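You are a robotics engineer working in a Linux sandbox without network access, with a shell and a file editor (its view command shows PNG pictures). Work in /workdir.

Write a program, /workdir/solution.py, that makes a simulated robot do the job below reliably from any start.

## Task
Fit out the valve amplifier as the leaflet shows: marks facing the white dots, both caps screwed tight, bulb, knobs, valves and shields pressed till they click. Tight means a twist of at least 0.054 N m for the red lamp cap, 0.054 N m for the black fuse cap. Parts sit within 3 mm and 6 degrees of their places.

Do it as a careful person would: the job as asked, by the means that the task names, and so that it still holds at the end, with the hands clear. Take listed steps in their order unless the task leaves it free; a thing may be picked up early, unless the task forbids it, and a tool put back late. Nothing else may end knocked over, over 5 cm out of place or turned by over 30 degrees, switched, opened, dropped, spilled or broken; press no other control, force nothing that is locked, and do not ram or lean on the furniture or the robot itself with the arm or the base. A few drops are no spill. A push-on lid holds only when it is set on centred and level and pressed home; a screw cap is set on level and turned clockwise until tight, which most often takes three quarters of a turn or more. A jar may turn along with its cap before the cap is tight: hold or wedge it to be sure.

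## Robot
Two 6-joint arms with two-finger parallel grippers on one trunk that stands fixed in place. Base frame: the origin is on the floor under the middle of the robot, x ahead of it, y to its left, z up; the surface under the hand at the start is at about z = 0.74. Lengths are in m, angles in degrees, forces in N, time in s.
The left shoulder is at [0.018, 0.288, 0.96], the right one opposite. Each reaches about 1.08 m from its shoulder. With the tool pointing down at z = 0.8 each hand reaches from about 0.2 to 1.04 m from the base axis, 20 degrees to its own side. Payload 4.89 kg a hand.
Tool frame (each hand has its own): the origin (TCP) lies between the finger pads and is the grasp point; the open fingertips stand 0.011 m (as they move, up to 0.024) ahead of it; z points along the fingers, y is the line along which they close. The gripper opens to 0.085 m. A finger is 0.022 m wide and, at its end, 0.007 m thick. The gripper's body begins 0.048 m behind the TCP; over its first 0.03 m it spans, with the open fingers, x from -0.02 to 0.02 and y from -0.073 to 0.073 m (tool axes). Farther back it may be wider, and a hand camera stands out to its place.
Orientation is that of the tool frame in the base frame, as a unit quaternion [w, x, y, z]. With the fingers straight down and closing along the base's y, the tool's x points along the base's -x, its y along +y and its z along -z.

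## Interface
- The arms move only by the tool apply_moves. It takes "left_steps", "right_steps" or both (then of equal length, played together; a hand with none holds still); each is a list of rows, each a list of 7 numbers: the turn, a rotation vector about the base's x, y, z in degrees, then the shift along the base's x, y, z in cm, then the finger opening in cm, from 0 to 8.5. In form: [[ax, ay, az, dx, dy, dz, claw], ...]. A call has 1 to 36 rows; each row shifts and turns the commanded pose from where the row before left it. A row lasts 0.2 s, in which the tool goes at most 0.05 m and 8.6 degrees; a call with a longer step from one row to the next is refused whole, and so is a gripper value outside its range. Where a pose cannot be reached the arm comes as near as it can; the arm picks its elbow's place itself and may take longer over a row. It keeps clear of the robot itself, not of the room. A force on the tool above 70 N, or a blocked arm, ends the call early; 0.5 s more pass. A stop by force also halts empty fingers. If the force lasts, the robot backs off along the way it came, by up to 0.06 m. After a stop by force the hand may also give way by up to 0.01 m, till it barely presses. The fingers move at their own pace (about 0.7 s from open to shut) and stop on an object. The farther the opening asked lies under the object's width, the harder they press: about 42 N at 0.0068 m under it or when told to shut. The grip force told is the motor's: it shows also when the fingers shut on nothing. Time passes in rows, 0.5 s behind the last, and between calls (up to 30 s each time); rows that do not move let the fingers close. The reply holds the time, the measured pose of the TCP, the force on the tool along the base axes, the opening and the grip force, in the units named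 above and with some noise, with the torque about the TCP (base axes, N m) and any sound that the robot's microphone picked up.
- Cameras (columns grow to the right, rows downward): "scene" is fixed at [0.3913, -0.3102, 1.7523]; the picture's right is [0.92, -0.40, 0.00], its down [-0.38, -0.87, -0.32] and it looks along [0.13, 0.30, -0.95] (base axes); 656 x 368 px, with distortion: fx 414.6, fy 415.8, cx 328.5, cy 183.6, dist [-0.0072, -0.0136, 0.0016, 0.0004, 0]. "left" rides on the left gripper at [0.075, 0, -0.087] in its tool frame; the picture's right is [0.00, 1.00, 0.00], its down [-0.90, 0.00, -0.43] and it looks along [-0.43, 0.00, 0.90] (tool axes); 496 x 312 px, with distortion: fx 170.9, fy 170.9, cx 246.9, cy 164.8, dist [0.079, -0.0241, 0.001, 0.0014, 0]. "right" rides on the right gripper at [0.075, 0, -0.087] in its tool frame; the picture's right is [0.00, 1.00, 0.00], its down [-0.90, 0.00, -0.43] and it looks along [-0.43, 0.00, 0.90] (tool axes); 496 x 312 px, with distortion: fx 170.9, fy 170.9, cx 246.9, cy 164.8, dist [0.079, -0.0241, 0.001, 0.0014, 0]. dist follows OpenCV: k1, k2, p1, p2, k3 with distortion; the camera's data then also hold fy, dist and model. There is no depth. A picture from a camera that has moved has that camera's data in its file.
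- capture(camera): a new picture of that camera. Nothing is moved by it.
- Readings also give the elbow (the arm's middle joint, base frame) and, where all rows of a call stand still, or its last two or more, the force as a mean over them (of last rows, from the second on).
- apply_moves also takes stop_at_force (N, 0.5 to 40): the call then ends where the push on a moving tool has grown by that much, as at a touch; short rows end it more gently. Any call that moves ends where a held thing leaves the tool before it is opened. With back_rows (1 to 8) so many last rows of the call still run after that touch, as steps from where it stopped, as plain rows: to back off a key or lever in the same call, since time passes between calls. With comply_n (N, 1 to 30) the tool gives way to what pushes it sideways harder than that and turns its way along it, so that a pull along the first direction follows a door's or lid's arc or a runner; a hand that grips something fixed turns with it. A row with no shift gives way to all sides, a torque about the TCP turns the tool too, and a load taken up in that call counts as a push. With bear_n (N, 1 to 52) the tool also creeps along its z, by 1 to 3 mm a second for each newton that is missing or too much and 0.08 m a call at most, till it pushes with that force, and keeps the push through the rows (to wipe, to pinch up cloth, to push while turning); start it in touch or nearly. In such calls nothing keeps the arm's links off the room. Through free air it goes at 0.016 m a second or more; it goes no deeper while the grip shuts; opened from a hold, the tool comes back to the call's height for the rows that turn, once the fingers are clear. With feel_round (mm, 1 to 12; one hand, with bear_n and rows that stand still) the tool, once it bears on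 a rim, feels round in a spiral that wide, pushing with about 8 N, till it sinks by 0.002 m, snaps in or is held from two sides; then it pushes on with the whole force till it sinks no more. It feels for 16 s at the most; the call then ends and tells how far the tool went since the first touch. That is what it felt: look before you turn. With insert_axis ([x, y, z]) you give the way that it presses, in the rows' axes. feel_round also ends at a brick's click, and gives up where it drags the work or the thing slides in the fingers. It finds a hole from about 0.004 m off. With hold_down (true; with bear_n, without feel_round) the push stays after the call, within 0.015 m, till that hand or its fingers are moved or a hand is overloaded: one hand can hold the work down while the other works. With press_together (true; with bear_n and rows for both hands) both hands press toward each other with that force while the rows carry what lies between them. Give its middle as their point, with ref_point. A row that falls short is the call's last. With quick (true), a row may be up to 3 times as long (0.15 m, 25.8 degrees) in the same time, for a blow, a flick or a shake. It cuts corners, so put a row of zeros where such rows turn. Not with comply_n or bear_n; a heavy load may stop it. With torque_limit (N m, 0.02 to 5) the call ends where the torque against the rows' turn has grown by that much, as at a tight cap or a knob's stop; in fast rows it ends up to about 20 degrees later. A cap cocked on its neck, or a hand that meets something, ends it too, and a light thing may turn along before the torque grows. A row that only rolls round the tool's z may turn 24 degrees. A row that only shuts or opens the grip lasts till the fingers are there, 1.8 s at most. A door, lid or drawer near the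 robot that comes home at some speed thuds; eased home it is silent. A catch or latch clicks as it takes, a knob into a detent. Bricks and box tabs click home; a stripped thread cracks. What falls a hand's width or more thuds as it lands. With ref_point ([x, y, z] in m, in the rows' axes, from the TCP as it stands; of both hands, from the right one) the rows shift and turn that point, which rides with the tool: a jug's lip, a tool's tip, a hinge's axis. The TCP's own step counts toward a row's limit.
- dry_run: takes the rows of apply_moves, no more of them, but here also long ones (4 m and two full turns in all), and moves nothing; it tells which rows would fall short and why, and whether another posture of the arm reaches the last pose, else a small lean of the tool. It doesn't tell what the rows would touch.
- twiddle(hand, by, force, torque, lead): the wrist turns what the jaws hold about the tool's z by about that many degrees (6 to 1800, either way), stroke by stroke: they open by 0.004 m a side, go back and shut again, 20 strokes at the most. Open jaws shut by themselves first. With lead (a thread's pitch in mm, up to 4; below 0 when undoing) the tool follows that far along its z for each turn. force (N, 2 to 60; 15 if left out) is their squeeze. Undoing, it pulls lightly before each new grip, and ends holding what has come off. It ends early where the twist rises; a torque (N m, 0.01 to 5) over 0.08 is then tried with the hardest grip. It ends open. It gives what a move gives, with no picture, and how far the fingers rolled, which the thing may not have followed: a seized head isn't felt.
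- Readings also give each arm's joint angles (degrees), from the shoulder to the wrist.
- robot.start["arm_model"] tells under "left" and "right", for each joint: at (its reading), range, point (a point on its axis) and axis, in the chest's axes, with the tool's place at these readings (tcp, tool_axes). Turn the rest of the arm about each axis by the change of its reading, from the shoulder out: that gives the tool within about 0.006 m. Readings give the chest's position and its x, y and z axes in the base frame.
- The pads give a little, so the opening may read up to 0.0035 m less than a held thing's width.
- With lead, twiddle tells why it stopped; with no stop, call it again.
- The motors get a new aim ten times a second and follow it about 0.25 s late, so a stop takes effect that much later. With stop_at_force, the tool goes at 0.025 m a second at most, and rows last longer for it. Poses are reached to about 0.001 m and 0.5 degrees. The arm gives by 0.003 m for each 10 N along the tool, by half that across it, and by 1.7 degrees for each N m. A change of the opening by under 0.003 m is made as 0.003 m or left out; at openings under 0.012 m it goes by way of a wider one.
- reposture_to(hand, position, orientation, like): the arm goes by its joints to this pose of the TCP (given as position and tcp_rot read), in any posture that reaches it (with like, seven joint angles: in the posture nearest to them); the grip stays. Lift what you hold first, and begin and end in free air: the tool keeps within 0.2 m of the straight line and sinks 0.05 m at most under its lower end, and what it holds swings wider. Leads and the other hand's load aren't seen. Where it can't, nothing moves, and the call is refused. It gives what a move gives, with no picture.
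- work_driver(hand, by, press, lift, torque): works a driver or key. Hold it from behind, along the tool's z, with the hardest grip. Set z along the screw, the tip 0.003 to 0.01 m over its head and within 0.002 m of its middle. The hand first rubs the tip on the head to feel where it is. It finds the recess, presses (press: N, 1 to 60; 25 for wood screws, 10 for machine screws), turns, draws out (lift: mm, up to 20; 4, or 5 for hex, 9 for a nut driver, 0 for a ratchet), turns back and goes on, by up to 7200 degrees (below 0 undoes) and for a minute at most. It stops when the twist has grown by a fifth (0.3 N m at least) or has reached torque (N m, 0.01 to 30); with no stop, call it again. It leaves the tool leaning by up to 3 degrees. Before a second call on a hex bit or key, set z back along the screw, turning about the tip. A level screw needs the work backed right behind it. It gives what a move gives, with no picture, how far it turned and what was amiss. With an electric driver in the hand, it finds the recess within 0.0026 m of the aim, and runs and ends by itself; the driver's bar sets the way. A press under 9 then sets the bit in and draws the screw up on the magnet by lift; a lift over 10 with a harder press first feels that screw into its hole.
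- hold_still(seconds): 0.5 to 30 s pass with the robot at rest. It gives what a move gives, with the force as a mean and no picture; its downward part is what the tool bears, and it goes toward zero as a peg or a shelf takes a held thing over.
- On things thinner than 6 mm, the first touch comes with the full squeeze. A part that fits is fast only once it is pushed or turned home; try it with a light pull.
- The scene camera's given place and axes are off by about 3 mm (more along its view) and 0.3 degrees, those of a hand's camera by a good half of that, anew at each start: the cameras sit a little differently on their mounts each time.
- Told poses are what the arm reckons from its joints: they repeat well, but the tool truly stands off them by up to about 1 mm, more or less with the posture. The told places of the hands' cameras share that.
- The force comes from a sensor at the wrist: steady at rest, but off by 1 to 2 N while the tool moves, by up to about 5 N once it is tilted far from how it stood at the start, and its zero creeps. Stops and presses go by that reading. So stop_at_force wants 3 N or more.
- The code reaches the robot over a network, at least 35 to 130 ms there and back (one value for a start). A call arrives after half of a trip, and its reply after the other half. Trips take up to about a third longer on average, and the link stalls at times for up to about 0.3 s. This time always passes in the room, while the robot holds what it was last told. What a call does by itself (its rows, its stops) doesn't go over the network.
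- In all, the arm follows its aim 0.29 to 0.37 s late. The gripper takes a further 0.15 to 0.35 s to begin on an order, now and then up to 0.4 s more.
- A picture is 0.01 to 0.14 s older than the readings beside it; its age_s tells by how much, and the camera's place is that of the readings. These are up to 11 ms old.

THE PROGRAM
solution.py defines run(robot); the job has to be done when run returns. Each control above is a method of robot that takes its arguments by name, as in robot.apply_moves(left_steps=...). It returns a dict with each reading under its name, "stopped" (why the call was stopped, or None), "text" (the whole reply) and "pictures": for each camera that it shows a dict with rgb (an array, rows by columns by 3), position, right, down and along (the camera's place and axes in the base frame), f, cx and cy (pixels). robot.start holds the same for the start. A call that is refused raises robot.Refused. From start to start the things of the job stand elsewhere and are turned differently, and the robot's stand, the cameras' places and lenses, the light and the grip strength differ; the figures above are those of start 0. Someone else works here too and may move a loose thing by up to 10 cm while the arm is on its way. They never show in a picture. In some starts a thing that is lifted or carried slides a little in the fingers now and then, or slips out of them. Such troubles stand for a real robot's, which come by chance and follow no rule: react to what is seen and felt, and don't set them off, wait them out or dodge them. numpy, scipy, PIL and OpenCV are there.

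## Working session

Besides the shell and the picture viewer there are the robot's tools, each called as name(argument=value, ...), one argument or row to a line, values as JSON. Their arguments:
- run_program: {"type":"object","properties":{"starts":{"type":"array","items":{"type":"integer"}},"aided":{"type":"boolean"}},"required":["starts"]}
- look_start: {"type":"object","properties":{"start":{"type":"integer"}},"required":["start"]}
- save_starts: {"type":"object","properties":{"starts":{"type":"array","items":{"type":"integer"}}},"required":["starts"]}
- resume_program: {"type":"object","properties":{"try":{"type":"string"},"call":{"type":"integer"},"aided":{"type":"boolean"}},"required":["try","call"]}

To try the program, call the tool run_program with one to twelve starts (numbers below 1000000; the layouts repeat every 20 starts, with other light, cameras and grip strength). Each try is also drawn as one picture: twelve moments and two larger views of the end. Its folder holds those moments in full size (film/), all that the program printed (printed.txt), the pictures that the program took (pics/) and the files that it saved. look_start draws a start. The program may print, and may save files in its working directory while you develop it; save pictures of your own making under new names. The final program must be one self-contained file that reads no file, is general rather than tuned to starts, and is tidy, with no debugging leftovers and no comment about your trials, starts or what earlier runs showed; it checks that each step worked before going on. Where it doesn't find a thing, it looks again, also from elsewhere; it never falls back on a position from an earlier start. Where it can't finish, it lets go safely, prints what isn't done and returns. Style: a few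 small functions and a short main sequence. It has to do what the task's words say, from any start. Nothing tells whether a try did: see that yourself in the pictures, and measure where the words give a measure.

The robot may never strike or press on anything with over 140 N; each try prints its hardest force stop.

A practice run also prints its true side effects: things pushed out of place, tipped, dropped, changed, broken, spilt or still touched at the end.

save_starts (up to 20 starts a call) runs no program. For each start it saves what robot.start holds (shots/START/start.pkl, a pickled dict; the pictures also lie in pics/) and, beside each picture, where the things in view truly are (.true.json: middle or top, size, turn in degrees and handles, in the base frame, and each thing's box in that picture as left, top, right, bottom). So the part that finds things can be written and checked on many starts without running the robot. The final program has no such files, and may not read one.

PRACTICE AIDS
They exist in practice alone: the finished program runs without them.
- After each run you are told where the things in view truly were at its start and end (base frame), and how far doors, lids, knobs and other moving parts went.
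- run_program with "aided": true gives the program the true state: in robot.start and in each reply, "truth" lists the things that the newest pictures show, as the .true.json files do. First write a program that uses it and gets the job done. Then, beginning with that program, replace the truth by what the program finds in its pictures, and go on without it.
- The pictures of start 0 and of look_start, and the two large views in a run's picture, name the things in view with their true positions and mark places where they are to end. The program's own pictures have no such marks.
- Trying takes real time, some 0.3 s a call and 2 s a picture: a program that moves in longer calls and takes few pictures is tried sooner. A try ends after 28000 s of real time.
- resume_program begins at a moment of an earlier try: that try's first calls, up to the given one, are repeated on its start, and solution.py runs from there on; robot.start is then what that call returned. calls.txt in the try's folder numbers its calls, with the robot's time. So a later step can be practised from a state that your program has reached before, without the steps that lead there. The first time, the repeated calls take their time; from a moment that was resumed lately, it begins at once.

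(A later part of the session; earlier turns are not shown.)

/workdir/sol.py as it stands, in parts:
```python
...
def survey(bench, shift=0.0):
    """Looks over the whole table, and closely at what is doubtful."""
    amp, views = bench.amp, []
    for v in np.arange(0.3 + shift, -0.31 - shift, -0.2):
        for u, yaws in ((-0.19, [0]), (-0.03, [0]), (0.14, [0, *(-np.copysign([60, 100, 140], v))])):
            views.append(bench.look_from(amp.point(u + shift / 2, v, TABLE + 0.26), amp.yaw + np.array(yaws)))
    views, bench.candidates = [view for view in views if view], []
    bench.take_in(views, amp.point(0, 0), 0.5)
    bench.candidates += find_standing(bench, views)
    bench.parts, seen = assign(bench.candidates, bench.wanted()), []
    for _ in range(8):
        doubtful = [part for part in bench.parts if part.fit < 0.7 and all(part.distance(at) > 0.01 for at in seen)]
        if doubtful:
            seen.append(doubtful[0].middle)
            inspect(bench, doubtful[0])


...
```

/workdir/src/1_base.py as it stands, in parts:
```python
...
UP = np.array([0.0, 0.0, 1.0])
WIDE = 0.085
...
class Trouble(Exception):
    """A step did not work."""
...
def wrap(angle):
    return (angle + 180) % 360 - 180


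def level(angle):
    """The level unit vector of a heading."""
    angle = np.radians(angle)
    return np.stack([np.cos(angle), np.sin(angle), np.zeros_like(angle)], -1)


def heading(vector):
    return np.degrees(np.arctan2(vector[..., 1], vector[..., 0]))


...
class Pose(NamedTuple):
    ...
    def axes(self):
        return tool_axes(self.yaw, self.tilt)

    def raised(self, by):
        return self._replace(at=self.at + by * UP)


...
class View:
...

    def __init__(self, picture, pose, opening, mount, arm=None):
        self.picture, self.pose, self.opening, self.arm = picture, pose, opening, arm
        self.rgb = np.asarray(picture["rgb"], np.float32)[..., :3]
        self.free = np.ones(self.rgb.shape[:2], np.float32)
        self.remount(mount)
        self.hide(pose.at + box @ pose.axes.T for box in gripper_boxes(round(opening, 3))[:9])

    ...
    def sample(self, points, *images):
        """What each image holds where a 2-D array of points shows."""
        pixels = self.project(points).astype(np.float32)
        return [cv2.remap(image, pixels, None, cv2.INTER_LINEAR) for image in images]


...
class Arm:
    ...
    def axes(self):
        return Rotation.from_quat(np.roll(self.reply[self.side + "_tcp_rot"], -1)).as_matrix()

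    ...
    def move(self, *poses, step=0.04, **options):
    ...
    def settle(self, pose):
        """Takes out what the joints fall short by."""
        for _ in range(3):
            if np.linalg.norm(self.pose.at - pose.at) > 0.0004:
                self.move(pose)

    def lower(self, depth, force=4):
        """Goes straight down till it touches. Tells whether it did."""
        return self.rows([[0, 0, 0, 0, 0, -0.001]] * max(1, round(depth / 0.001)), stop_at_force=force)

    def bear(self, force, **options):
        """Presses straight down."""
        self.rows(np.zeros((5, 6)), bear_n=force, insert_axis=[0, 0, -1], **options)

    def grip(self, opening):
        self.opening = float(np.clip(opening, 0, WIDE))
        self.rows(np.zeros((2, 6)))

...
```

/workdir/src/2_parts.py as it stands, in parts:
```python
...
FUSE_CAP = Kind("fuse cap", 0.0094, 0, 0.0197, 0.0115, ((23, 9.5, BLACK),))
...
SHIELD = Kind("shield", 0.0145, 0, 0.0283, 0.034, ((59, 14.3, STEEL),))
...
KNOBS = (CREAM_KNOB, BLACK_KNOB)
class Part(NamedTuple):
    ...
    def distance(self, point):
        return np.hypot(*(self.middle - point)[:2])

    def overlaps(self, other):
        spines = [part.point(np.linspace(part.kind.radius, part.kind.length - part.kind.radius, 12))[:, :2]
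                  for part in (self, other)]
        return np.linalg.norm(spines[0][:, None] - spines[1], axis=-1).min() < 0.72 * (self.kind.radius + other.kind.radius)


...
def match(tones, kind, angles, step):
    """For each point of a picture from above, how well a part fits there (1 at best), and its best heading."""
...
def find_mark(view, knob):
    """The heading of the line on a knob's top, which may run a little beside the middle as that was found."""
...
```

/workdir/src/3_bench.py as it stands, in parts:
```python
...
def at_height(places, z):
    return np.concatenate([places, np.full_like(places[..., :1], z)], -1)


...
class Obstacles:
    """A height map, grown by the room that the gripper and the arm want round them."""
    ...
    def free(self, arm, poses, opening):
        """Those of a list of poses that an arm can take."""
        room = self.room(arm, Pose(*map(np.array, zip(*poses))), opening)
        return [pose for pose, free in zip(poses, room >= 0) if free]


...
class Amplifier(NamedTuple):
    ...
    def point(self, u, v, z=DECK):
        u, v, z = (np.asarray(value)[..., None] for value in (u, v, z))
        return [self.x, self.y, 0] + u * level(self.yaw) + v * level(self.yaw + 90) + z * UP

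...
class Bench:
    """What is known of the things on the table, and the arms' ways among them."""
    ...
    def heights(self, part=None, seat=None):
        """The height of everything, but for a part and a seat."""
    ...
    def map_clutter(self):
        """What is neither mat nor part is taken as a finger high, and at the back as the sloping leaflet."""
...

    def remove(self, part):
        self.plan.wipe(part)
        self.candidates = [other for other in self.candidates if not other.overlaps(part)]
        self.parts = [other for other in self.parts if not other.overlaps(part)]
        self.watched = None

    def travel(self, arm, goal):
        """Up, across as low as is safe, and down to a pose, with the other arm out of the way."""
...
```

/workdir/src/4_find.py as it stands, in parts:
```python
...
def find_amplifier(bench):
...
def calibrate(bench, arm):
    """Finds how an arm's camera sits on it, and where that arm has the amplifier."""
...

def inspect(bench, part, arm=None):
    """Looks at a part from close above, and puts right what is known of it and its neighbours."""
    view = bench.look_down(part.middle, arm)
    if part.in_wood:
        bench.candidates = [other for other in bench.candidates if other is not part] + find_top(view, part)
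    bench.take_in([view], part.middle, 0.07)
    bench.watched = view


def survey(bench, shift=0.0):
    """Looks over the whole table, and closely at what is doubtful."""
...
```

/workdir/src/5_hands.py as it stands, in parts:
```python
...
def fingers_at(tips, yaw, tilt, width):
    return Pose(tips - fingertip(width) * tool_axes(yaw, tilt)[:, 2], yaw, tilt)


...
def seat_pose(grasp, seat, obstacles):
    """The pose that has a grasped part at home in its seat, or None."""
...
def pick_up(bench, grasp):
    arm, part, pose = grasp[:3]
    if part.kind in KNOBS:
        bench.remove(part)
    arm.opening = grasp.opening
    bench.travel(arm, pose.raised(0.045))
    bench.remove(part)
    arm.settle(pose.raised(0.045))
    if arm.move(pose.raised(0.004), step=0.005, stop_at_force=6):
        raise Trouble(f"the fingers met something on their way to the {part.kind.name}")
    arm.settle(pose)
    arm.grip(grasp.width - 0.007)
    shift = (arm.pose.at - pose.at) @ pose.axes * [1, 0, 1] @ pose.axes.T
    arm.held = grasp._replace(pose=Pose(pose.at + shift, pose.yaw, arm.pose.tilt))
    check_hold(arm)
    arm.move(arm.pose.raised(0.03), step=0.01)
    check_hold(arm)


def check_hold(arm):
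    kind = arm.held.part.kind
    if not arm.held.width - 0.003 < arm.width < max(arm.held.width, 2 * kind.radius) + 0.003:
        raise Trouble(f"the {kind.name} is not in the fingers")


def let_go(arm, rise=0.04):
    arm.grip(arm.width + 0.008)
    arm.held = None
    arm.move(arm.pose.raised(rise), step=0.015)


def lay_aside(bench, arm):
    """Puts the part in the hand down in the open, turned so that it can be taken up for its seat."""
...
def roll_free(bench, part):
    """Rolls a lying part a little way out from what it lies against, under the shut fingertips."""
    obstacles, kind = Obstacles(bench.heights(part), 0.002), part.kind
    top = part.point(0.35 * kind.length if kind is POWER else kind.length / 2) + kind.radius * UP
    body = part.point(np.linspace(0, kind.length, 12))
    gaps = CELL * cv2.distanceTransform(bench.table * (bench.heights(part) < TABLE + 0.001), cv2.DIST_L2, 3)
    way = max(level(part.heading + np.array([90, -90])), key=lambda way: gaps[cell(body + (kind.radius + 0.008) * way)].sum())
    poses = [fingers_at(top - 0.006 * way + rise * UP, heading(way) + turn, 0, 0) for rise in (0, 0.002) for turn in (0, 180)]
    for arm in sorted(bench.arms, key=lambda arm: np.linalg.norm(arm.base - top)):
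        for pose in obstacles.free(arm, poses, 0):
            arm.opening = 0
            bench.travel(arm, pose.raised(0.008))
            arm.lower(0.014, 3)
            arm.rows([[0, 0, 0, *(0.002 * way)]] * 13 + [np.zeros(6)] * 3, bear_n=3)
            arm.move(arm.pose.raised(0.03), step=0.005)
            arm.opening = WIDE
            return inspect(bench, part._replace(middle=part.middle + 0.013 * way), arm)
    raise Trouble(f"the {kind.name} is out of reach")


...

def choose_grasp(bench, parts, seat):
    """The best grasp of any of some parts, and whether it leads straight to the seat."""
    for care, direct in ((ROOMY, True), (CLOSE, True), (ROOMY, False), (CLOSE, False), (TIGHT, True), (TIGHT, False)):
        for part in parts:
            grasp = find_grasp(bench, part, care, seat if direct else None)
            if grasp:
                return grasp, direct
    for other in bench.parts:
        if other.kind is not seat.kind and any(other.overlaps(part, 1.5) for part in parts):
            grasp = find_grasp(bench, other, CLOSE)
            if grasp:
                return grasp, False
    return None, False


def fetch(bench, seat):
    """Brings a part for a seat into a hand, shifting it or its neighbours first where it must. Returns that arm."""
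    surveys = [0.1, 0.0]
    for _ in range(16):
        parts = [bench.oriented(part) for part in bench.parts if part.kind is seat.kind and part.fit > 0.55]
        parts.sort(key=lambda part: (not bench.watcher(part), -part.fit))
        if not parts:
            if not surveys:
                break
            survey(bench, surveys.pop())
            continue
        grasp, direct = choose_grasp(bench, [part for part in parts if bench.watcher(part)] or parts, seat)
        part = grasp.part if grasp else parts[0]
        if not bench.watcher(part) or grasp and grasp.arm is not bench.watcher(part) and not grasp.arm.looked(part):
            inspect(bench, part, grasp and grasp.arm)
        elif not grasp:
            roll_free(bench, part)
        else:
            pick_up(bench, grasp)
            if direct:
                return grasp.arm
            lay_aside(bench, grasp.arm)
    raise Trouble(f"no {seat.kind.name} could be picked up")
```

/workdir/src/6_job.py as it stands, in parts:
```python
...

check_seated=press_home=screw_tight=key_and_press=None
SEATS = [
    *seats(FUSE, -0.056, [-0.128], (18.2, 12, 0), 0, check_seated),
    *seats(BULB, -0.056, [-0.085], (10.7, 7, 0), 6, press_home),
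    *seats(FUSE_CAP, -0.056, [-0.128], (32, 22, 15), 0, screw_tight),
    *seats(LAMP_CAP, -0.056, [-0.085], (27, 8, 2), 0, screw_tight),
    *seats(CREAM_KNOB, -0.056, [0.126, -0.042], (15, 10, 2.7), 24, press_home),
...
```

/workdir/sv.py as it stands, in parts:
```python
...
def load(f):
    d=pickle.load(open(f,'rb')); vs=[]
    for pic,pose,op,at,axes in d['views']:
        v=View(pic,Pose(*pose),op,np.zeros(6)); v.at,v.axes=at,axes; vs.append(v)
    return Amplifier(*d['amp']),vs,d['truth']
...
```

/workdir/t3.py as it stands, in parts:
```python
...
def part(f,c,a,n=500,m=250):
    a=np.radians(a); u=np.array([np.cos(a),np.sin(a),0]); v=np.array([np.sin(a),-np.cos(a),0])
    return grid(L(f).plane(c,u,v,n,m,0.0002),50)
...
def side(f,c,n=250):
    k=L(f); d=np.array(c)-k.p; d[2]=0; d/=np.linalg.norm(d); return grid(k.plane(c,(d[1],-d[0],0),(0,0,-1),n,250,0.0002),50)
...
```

```bash
cd /workdir && python - <<'E'
s=open('src/5_hands.py').read()
s=s.replace('''    if part.kind in KNOBS:
        bench.remove(part)
''','').replace("            arm.opening = WIDE\n","")
s=s.replace("[bench.oriented(part) for part in bench.parts if","[part for part in bench.parts if")
s=s.replace("choose_grasp(bench, [part for part in parts if bench.watcher(part)] or parts, seat)","choose_grasp(bench, parts, seat)")
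s=s.replace("grasp.arm is not bench.watcher(part) and not grasp.arm.looked(part):","grasp.arm is not bench.watcher(part):")
open('src/5_hands.py','w').write(s)
s=open('src/2_parts.py').read()
s=s.replace("def overlaps(self, other):","def overlaps(self, other, scale=0.72):").replace("< 0.72 * (self","< scale * (self")
open('src/2_parts.py','w').write(s)
s=open('src/1_base.py').read()
s=s.replace("mount, arm=None):","mount, arm):")
open('src/1_base.py','w').write(s)
s=open('src/3_bench.py').read()
s=s.replace('''    def remove(self''','''    def watcher(self, part):
        """The arm for which a part has just been looked at, if it has."""
        return self.watched[0] if self.watched and part.distance(self.watched[1]) < 0.012 else None

    def remove(self''')
open('src/3_bench.py','w').write(s)
s=open('src/4_find.py').read()
s=s.replace('''    bench.watched = view
''','''    bench.watched = arm or view.arm, part.middle
    bench.parts = [oriented(bench, view, other) if bench.watcher(other) else other for other in bench.parts]
''').replace('''def inspect(''','''def oriented(bench, view, part):
    """A part with the heading that its outline does not tell."""
    if part.kind in KNOBS:
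        return part._replace(heading=find_mark(view, part))
    laid = bench.laid
    if laid and part.kind is laid.kind and part.kind in (SHIELD, FUSE_CAP) and part.distance(laid.middle) < 0.03:
        return part._replace(heading=part.heading + 180 * (abs(wrap(part.heading - laid.heading)) > 90))
    return part


def inspect(''')
open('src/4_find.py','w').write(s)
s=open('src/6_job.py').read()
s=s.replace("check_seated=press_home=screw_tight=key_and_press=None\n","\n")
s='''

# ---------------------------------------------------------------- fitting

def set_in(bench, arm, seat):
    """Lowers the part in the hand into its seat, feeling round for the hole if need be, and lets go."""
    held = arm.held
    home = seat_pose(held, seat, Obstacles(bench.heights(seat=seat), 0))
    if not home:
        raise Trouble(f"the {seat.kind.name} cannot reach its seat")

    def foot():
        return (arm.pose.at + arm.axes @ held.foot)[2]

    above = home.raised(seat.clear - seat.home + 0.004)
    bench.travel(arm, above.raised(0.012))
    check_hold(arm)
    arm.move(above)
    arm.settle(above)
    arm.clicked = False
    arm.lower(foot() - seat.home + 0.002)
    if foot() > max(seat.inside + 0.008, seat.clear - 0.007) and seat.kind in (SHIELD, FUSE_CAP):
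        arm.held = held._replace(part=held.part._replace(heading=held.part.heading + 180))
        raise Trouble(f"the {seat.kind.name} is the wrong way round")
    for options in ({}, {"feel_round": 3}, {"feel_round": 5}):
        if seat.push and not arm.clicked and (foot() > seat.inside or not options):
            arm.bear(seat.push, **options)
    check_hold(arm)
    if foot() > seat.inside and not arm.clicked:
        raise Trouble(f"the {seat.kind.name} does not go in")
    bench.loaded.append(seat)
    let_go(arm)


def go_over(bench, arm, seat, tips, opening):
    """Brings a hand upright over a seat with its fingertips at a height. Returns the arm that could."""
    obstacles = Obstacles(bench.heights(seat=seat), 0.002)
    for arm in sorted(bench.arms, key=lambda other: other is not arm):
        poses = [fingers_at(arm.amp.point(seat.u, seat.v, tips), arm.amp.yaw + turn, 0, opening) for turn in (0, 45, -45, 90, -90)]
        for pose in obstacles.free(arm, poses, opening):
            arm.opening = opening
            bench.travel(arm, pose.raised(0.03))
            arm.settle(pose.raised(0.03))
            if arm.move(pose, step=0.005, stop_at_force=6):
                raise Trouble(f"the fingers met something over the {seat.kind.name}")
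            arm.settle(pose)
            return arm
    raise Trouble(f"the seat of the {seat.kind.name} is out of reach")


def touch_top(bench, arm, seat):
    """Puts shut fingertips on the part in a seat. Returns the arm."""
    top = seat.home + seat.kind.length
    arm = go_over(bench, arm, seat, top + seat.inside - seat.home + 0.004, 0)
    if not arm.lower(arm.tips - top + 0.004):
        arm.move(arm.pose.raised(0.02))
        bench.loaded.remove(seat)
        raise Trouble(f"the {seat.kind.name} is not in its seat")
    return arm


def check_height(arm, seat):
    proud = arm.tips - seat.home - seat.kind.length
    arm.move(arm.pose.raised(0.02))
    if proud > 0.0028:
        raise Trouble(f"the {seat.kind.name} stands {1000 * proud:.0f} mm too high")


def check_seated(bench, arm, seat):
    check_height(touch_top(bench, arm, seat), seat)


def press_till_click(arm):
    for force in (15, 22, 30):
        if not arm.clicked:
            arm.bear(force)


def press_home(bench, arm, seat):
    if not arm.clicked:
        arm = touch_top(bench, arm, seat)
        arm.clicked = False
        press_till_click(arm)
        check_height(arm, seat)
    if not arm.clicked:
        raise Trouble(f"the {seat.kind.name} did not click")


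def screw_tight(bench, arm, seat):
    arm = go_over(bench, arm, seat, seat.home + seat.kind.length - 0.012, seat.kind.width + 0.012)
    for _ in range(3):
        arm.reply = arm.robot.twiddle(hand=arm.side, by=900, force=15, torque=0.07, lead=1)
        tight = "rose to the torque" in arm.reply["text"]
        if tight:
            break
    arm.opening = arm.width
    arm.move(arm.pose.raised(0.03), step=0.01)
    check_seated(bench, arm, seat)
    if not tight:
        raise Trouble(f"the {seat.kind.name} does not come tight")


def find_stripe(view, foot):
    """The heading of the white stripe on a standing valve's base, if it faces the camera; else None."""
    angles = heading(view.at - foot) + np.arange(-80, 81.0)
    points = foot + 0.016 * level(angles) + np.linspace(0.018, 0.035, 12)[:, None, None] * UP
    white = np.median(view.sample(points, np.log(view.rgb.min(-1) + 12))[0], 0)
    ridge = white[16:-16] - np.maximum(white[:-32], white[32:])
    if ridge.max() < 0.3 or not 5 < ridge.argmax() < len(ridge) - 6:
        return None
    return np.average(angles[16:-16], weights=(ridge - 0.5 * ridge.max()).clip(0))


def key_and_press(bench, arm, seat):
    """Turns a valve that stands loosely in its socket till its stripe faces the dot, and presses it home."""
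    kind = seat.kind
    arm = go_over(bench, arm, seat, seat.inside + kind.length - 0.028, kind.width + 0.008)
    start = arm.pose
    for _ in range(7):
        arm.grip(kind.width - 0.007)
        if arm.width < kind.width - 0.004:
            let_go(arm)
            bench.loaded.remove(seat)
            raise Trouble(f"the {kind.name} is not in its socket")
        stripe = find_stripe(arm.look(), at_height(arm.pose.at[:2], seat.inside - 0.002))
        if stripe is not None:
            break
        arm.move(start._replace(yaw=start.yaw + 45))
        arm.grip(kind.width + 0.008)
        arm.move(start._replace(yaw=start.yaw - 45))
        arm.grip(kind.width - 0.007)
        arm.move(start)
    else:
        raise Trouble(f"the stripe of the {kind.name} is not found")
    for _ in range(2):
        keyed = start._replace(yaw=arm.pose.yaw + wrap(arm.amp.yaw + 180 - stripe))
        arm.move(keyed)
        stripe = find_stripe(arm.look(), at_height(arm.pose.at[:2], seat.inside - 0.002)) or arm.amp.yaw + 180
    arm.clicked = False
    press_till_click(arm)
    let_go(arm)
    if not arm.clicked:
        raise Trouble(f"the {kind.name} did not click")
'''+s+'''

def recover(bench):
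    """Gets the hands empty and clear after a step that went wrong."""
    for arm in bench.arms:
        arm.move(arm.pose.raised(0.03), step=0.01)
        if arm.held and arm.width > arm.held.width - 0.003:
            lay_aside(bench, arm)
        arm.held = None


def fit(bench, seat):
    """Fits one part, with a few attempts. Tells whether it worked."""
    arm = bench.arms[0]
    for attempt in range(5):
        try:
            if attempt:
                recover(bench)
            if seat not in bench.loaded:
                arm = fetch(bench, seat)
                set_in(bench, arm, seat)
            seat.finish(bench, arm, seat)
            return True
        except (Trouble, arm.robot.Refused) as trouble:
            print(f"{seat.kind.name}: {trouble}")
    return False


def run(robot):
    bench = Bench(robot)
    find_amplifier(bench)
    for arm in bench.arms:
        calibrate(bench, arm)
    survey(bench)
    undone = [seat.kind.name for seat in SEATS if not fit(bench, seat)]
    for arm in bench.arms:
        bench.travel(arm, arm.home)
    print("Not done: " + ", ".join(undone) if undone else "The amplifier is fitted out.")
'''
open('src/6_job.py','w').write(s)
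E
./mk.sh
cat > dev.py <<'E'
import re,sys,pickle,numpy as np,time,traceback,os
np.set_printoptions(precision=4,suppress=True,linewidth=170,legacy='1.25')
LOG=None
def log(*a):
    print(*a,file=LOG or sys.stdout)
def extra(t): 
    t=' | '.join(l for l in t.split('\n') if not re.match(r'(time|left_|right_|chest|left joints|right joints)',l))
    t=re.sub(r'; the commanded pose [^|]*','',t)
    t=re.sub(r'stopped in row (\d+) \(\w+ hand\):',r'row\1',t)
    return t.replace('the force on the tool changed by as much as was asked','FSTOP').replace('it sank and bears again, or is held from two sides','SANK')
class Spy:
    def __init__(s,r):
        global LOG
        LOG=open('log.txt','w',buffering=1)
        s.r=r; s.start=r.start; s.Refused=r.Refused; s.truth=r.start.get('truth'); s.n=0; s.t=0
    def __getattr__(s,name):
        def f(**k):
            x=getattr(s.r,name)(**k); s.n+=1; s.t=x.get('time',s.t)
            if 'truth' in x: s.truth=x['truth']
            if name=='capture': log(f'  #{s.n} pic',k['camera']); return x
            if name=='dry_run': log('  dry',x['text']); return x
            h=k.get('hand') or ('left' if 'left_steps' in k else 'right')
            o={a:b for a,b in k.items() if not a.endswith('steps') and a not in('hand','insert_axis')}
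            log(f'  #{s.n}',h[0].upper(),len(k.get(h+'_steps',[])),o or '','t',x['time'],x[h+'_position'],'F',x[h+'_wrist_force'],'w',x[h+'_gripper_width'],x[h+'_grip_force'],extra(x['text']))
            return x
        return f
NAMES={'fuse':'mains fuse','rectifier':'rectifier valve','power valve':'power valve','small valve':'small valve','shield':'valve shield','lamp cap':'red lamp cap','fuse cap':'black fuse cap','bulb':'pilot bulb','black knob':'black amplifier knob','cream knob':'cream amplifier knob'}
def instrument(S,robot):
    """logs what the program's steps do"""
    spy=Spy(robot); mm=lambda a:(np.asarray(a)*1e3).round(1); st=dict(views=[],n=0)
    def P(p): return f'{p.kind.name} {p.middle[:2].round(3)} h{p.heading:.0f} fit{p.fit:.2f}'+(' wood' if p.in_wood else '')
    def tr(kind,at):
        ts=[t for t in spy.truth or [] if t['name']==NAMES[kind.name] and np.hypot(*(t['centre']-at)[:2])<.03]
        return min(ts,key=lambda t:np.hypot(*(t['centre']-at)[:2])) if ts else None
    def hook(owner,name,pre=None,post=None):
        f=getattr(owner,name,None)
        if not f: return
        def g(*a,**k):
            if pre: pre(*a,**k)
            r=f(*a,**k)
            if post: post(r,*a,**k)
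            return r
        setattr(owner,name,g)
    def keep(tag,v,**k):
        st['n']+=1; pickle.dump(dict(view=(v.picture,tuple(v.pose),v.opening,v.at,v.axes),truth=spy.truth,call=spy.n,**k),open(f'{tag}_{st["n"]:03d}.pkl','wb'))
    def look(v,arm): st['last']=v
    hook(S.Arm,'look',post=look)
    hook(S,'calibrate',post=lambda r,b,a:(st.update(b=b),log('CAL',a.side,np.array(a.amp),mm(a.mount[:3]),np.degrees(a.mount[3:]).round(2))))
    hook(S,'survey',post=lambda r,b,*a:log('SURVEY',len(b.parts),'weak:',[P(p) for p in b.parts if p.fit<.72]))
    def insp(r,b,part,arm=None):
        ps=[p for p in b.parts if b.watcher(p)]; o=''
        for p in ps:
            t=tr(p.kind,p.middle); o+=P(p)+(f' err{mm(p.middle-t["centre"])[:2]} yaw{t["yaw"]}' if t else '')
            if t and p.kind in S.KNOBS: o+=f' markerr {S.wrap(p.heading-t["yaw"]-90):.0f}'
        keep('insp',st['last'],amp=tuple(b.amp),parts=[(p.kind.name,*p[1:]) for p in ps],asked=(part.kind.name,*part[1:]),loaded=[S.SEATS.index(x) for x in b.loaded])
        log('INSPECT',f'{st["n"]}',P(part),'->',o)
    hook(S,'inspect',post=insp)
    hook(S,'pick_up',pre=lambda b,g:log('PICK',g.arm.side,P(g.part),f'yaw{g.pose.yaw:.0f} tilt{g.pose.tilt:.0f} open{mm(g.opening)}'),post=lambda r,b,g:log('HELD',g.part.kind.name,mm(g.arm.width),mm(g.arm.held.foot)))
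    hook(S,'lay_aside',pre=lambda b,a:log('LAY',a.held.part.kind.name))
    hook(S,'roll_free',pre=lambda b,p:log('ROLL',P(p)))
    def foot(a,tag):
        s=st.get('seat'); 
        if s and st.get('setting') and a.held:
            f=a.pose.at+a.axes@a.held.foot; st['setting'].append(f'{tag}{mm(f-a.amp.point(s.u,s.v,s.home))}'+('*' if a.clicked else ''))
        elif s and not a.held: log('TIPS',s.kind.name,tag,mm(a.tips-s.home-s.kind.length),'*'*a.clicked)
    hook(S.Arm,'lower',post=lambda r,a,*x,**k:foot(a,'touch' if r else 'free'))
    hook(S.Arm,'bear',post=lambda r,a,f,**k:foot(a,('feel' if k else 'bear')+str(f)))
    si=S.set_in
    def set_in(b,a,s,*x):
        st['setting']=[f'{s.kind.name} {a.side[0]} in{mm(s.inside-s.home)}']
        try: return si(b,a,s,*x)
        finally: log('SET',*st.pop('setting'))
    S.set_in=set_in
    hook(S,'find_stripe',post=lambda r,v,f,*a:(keep('stripe',v,foot=f,found=r),log('STRIPE',st['n'],r and round(r,1),[(t['yaw'],t['tilt']) for t in spy.truth or [] if 'valve' in t['name'] and np.hypot(*(t['centre']-f)[:2])<.01])))
    hook(S,'fit',pre=lambda b,s:(st.update(seat=s),log('FIT',S.SEATS.index(s),s.kind.name,'call',spy.n,'t',spy.t)),post=lambda r,b,s:log('DONE' if r else 'FAILED',s.kind.name))
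    S.print=lambda *a:(log('SAYS',*a,'call',spy.n),print(*a))
    return spy
E
cat > solution.py <<'E'
import sys; sys.path.insert(0,'/workdir')
import dev, sol
def run(robot):
    sol.run(dev.instrument(sol,robot))
E
sed -i 's/np.zeros(6)); v.at/np.zeros(6),None); v.at/' sv.py
cat > e3.py <<'E'
from e1 import *
class A: pass
def three(s):
    amp,plan,parts,cl=pickle.load(open(f'data/b{s}.pkl','rb')); b=Bench(R); b.amp=amp; b.plan=plan
    K={k.kind.name:k.kind for k in SEATS}; b.parts=[p._replace(kind=K[p.kind.name]) for p in parts]; b.map_clutter()
    for a in b.arms: a.amp=amp
    msg=f'{s}: '; t0=time.time()
    for seat in SEATS[1:]:
        ps=[p for p in b.parts if p.kind is seat.kind]
        if not ps: continue
        for _ in range(3):
            g,d=choose_grasp(b,ps,seat)
            if not d or g.opening<2*g.part.kind.radius+.006 and g.part.pitch<90: msg+=f'{seat.kind.name}:'+('ROLL' if not g else ('direct' if d else 'relay')+('' if g.part.kind is seat.kind else '-other')+('-ends' if g.width==g.part.kind.length else '')+f'{(g.opening-2*g.part.kind.radius)*1e3:.0f}')+' '
            b.remove(g.part if g else ps[0])
            if not g or g.part.kind is seat.kind: break
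        b.loaded.append(seat)
    return msg+f'{time.time()-t0:.0f}s'
if __name__=='__main__':
    for r in Pool(2).map(three,range(20)): print(r)
E
python e3.py
```

```text
0: bulb:relay14 fuse cap:relay14 lamp cap:relay14 small valve:relay14 small valve:ROLL shield:relay14 rectifier:relay14 power valve:relay8 1s
1: bulb:ROLL small valve:relay-ends46 small valve:ROLL shield:relay14 shield:relay14 power valve:relay14 power valve:ROLL 2s
2: cream knob:ROLL small valve:relay14 small valve:relay-ends40 small valve:ROLL shield:relay14 shield:ROLL 1s
3: bulb:relay5 fuse cap:ROLL small valve:relay14 shield:relay14 shield:ROLL power valve:relay14 power valve:relay14 1s
4: fuse cap:relay14 lamp cap:ROLL black knob:ROLL shield:relay14 shield:ROLL rectifier:ROLL power valve:relay8 power valve:ROLL 2s
5: fuse cap:relay14 lamp cap:relay14 cream knob:ROLL small valve:relay-ends46 small valve:ROLL small valve:ROLL shield:relay14 rectifier:ROLL power valve:relay14 power valve:relay8 2s
6: bulb:relay14 lamp cap:ROLL black knob:ROLL black knob:ROLL small valve:relay14 shield:relay14 rectifier:relay14 power valve:relay14 power valve:relay5 2s
7: bulb:relay14 fuse cap:relay5 small valve:relay14 small valve:relay14 small valve:ROLL shield:relay14 shield:ROLL 1s
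8: bulb:ROLL black knob:ROLL small valve:relay14 small valve:relay14 small valve:relay14 shield:relay14 shield:relay14 shield:relay14 1s
9: bulb:relay14 fuse cap:ROLL lamp cap:relay8 black knob:ROLL small valve:relay5 shield:relay14 shield:relay14 shield:ROLL power valve:ROLL power valve:ROLL 2s
10: bulb:relay14 fuse cap:ROLL cream knob:ROLL black knob:ROLL small valve:relay-ends40 small valve:relay-ends46 shield:ROLL power valve:ROLL 2s
11: bulb:relay14 lamp cap:ROLL small valve:ROLL small valve:ROLL shield:relay14 shield:relay14 shield:ROLL power valve:relay5 2s
12: fuse cap:ROLL lamp cap:relay-ends21 small valve:relay-ends46 small valve:ROLL shield:relay14 shield:relay14 power valve:relay14 1s
13: bulb:direct5 fuse cap:relay14 cream knob:ROLL black knob:ROLL shield:ROLL rectifier:relay14 power valve:relay14 power valve:ROLL 2s
14: fuse cap:relay14 lamp cap:relay14 small valve:relay14 small valve:relay14 shield:relay14 shield:ROLL rectifier:relay8 power valve:relay14 1s
15: bulb:ROLL small valve:relay14 small valve:relay-ends40 small valve:direct5 shield:relay14 shield:relay14 rectifier:relay14 1s
16: bulb:relay14 shield:relay14 shield:ROLL rectifier:ROLL power valve:relay14 1s
17: bulb:relay-ends30 fuse cap:ROLL cream knob:ROLL small valve:relay14 small valve:relay-ends46 small valve:ROLL shield:relay14 power valve:relay14 power valve:ROLL 2s
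18: fuse cap:relay14 lamp cap:relay14 small valve:ROLL shield:relay14 shield:relay14 rectifier:relay5 1s
19: lamp cap:ROLL black knob:ROLL small valve:relay14 small valve:relay14 small valve:relay14 shield:relay14 power valve:ROLL 2s
```

```bash
cd /workdir && ls && cat mk.sh && wc -l src/*.py
```

```text
__pycache__
ba0.py
cams0.pkl
d1.py
d2.py
d3.py
d4.py
d5.py
d6.py
data
dev.py
e1.py
e2.py
e3.py
geo.py
he0_left.npy
lab.py
lab2.py
lg.sh
mk.sh
mont.py
off.py
old_bench.py
old_parts.py
pics
runs
shots
sol.py
solution.py
src
start0
sv.py
t1.py
t2.py
t3.py
t4.py
t5.py
t6.py
t7.py
t8.py
up.py
v
#!/bin/bash
cat /workdir/src/[0-9]*.py > /workdir/sol.py
  238 src/1_base.py
  151 src/2_parts.py
  272 src/3_bench.py
  150 src/4_find.py
  199 src/5_hands.py
  213 src/6_job.py
 1223 total
```

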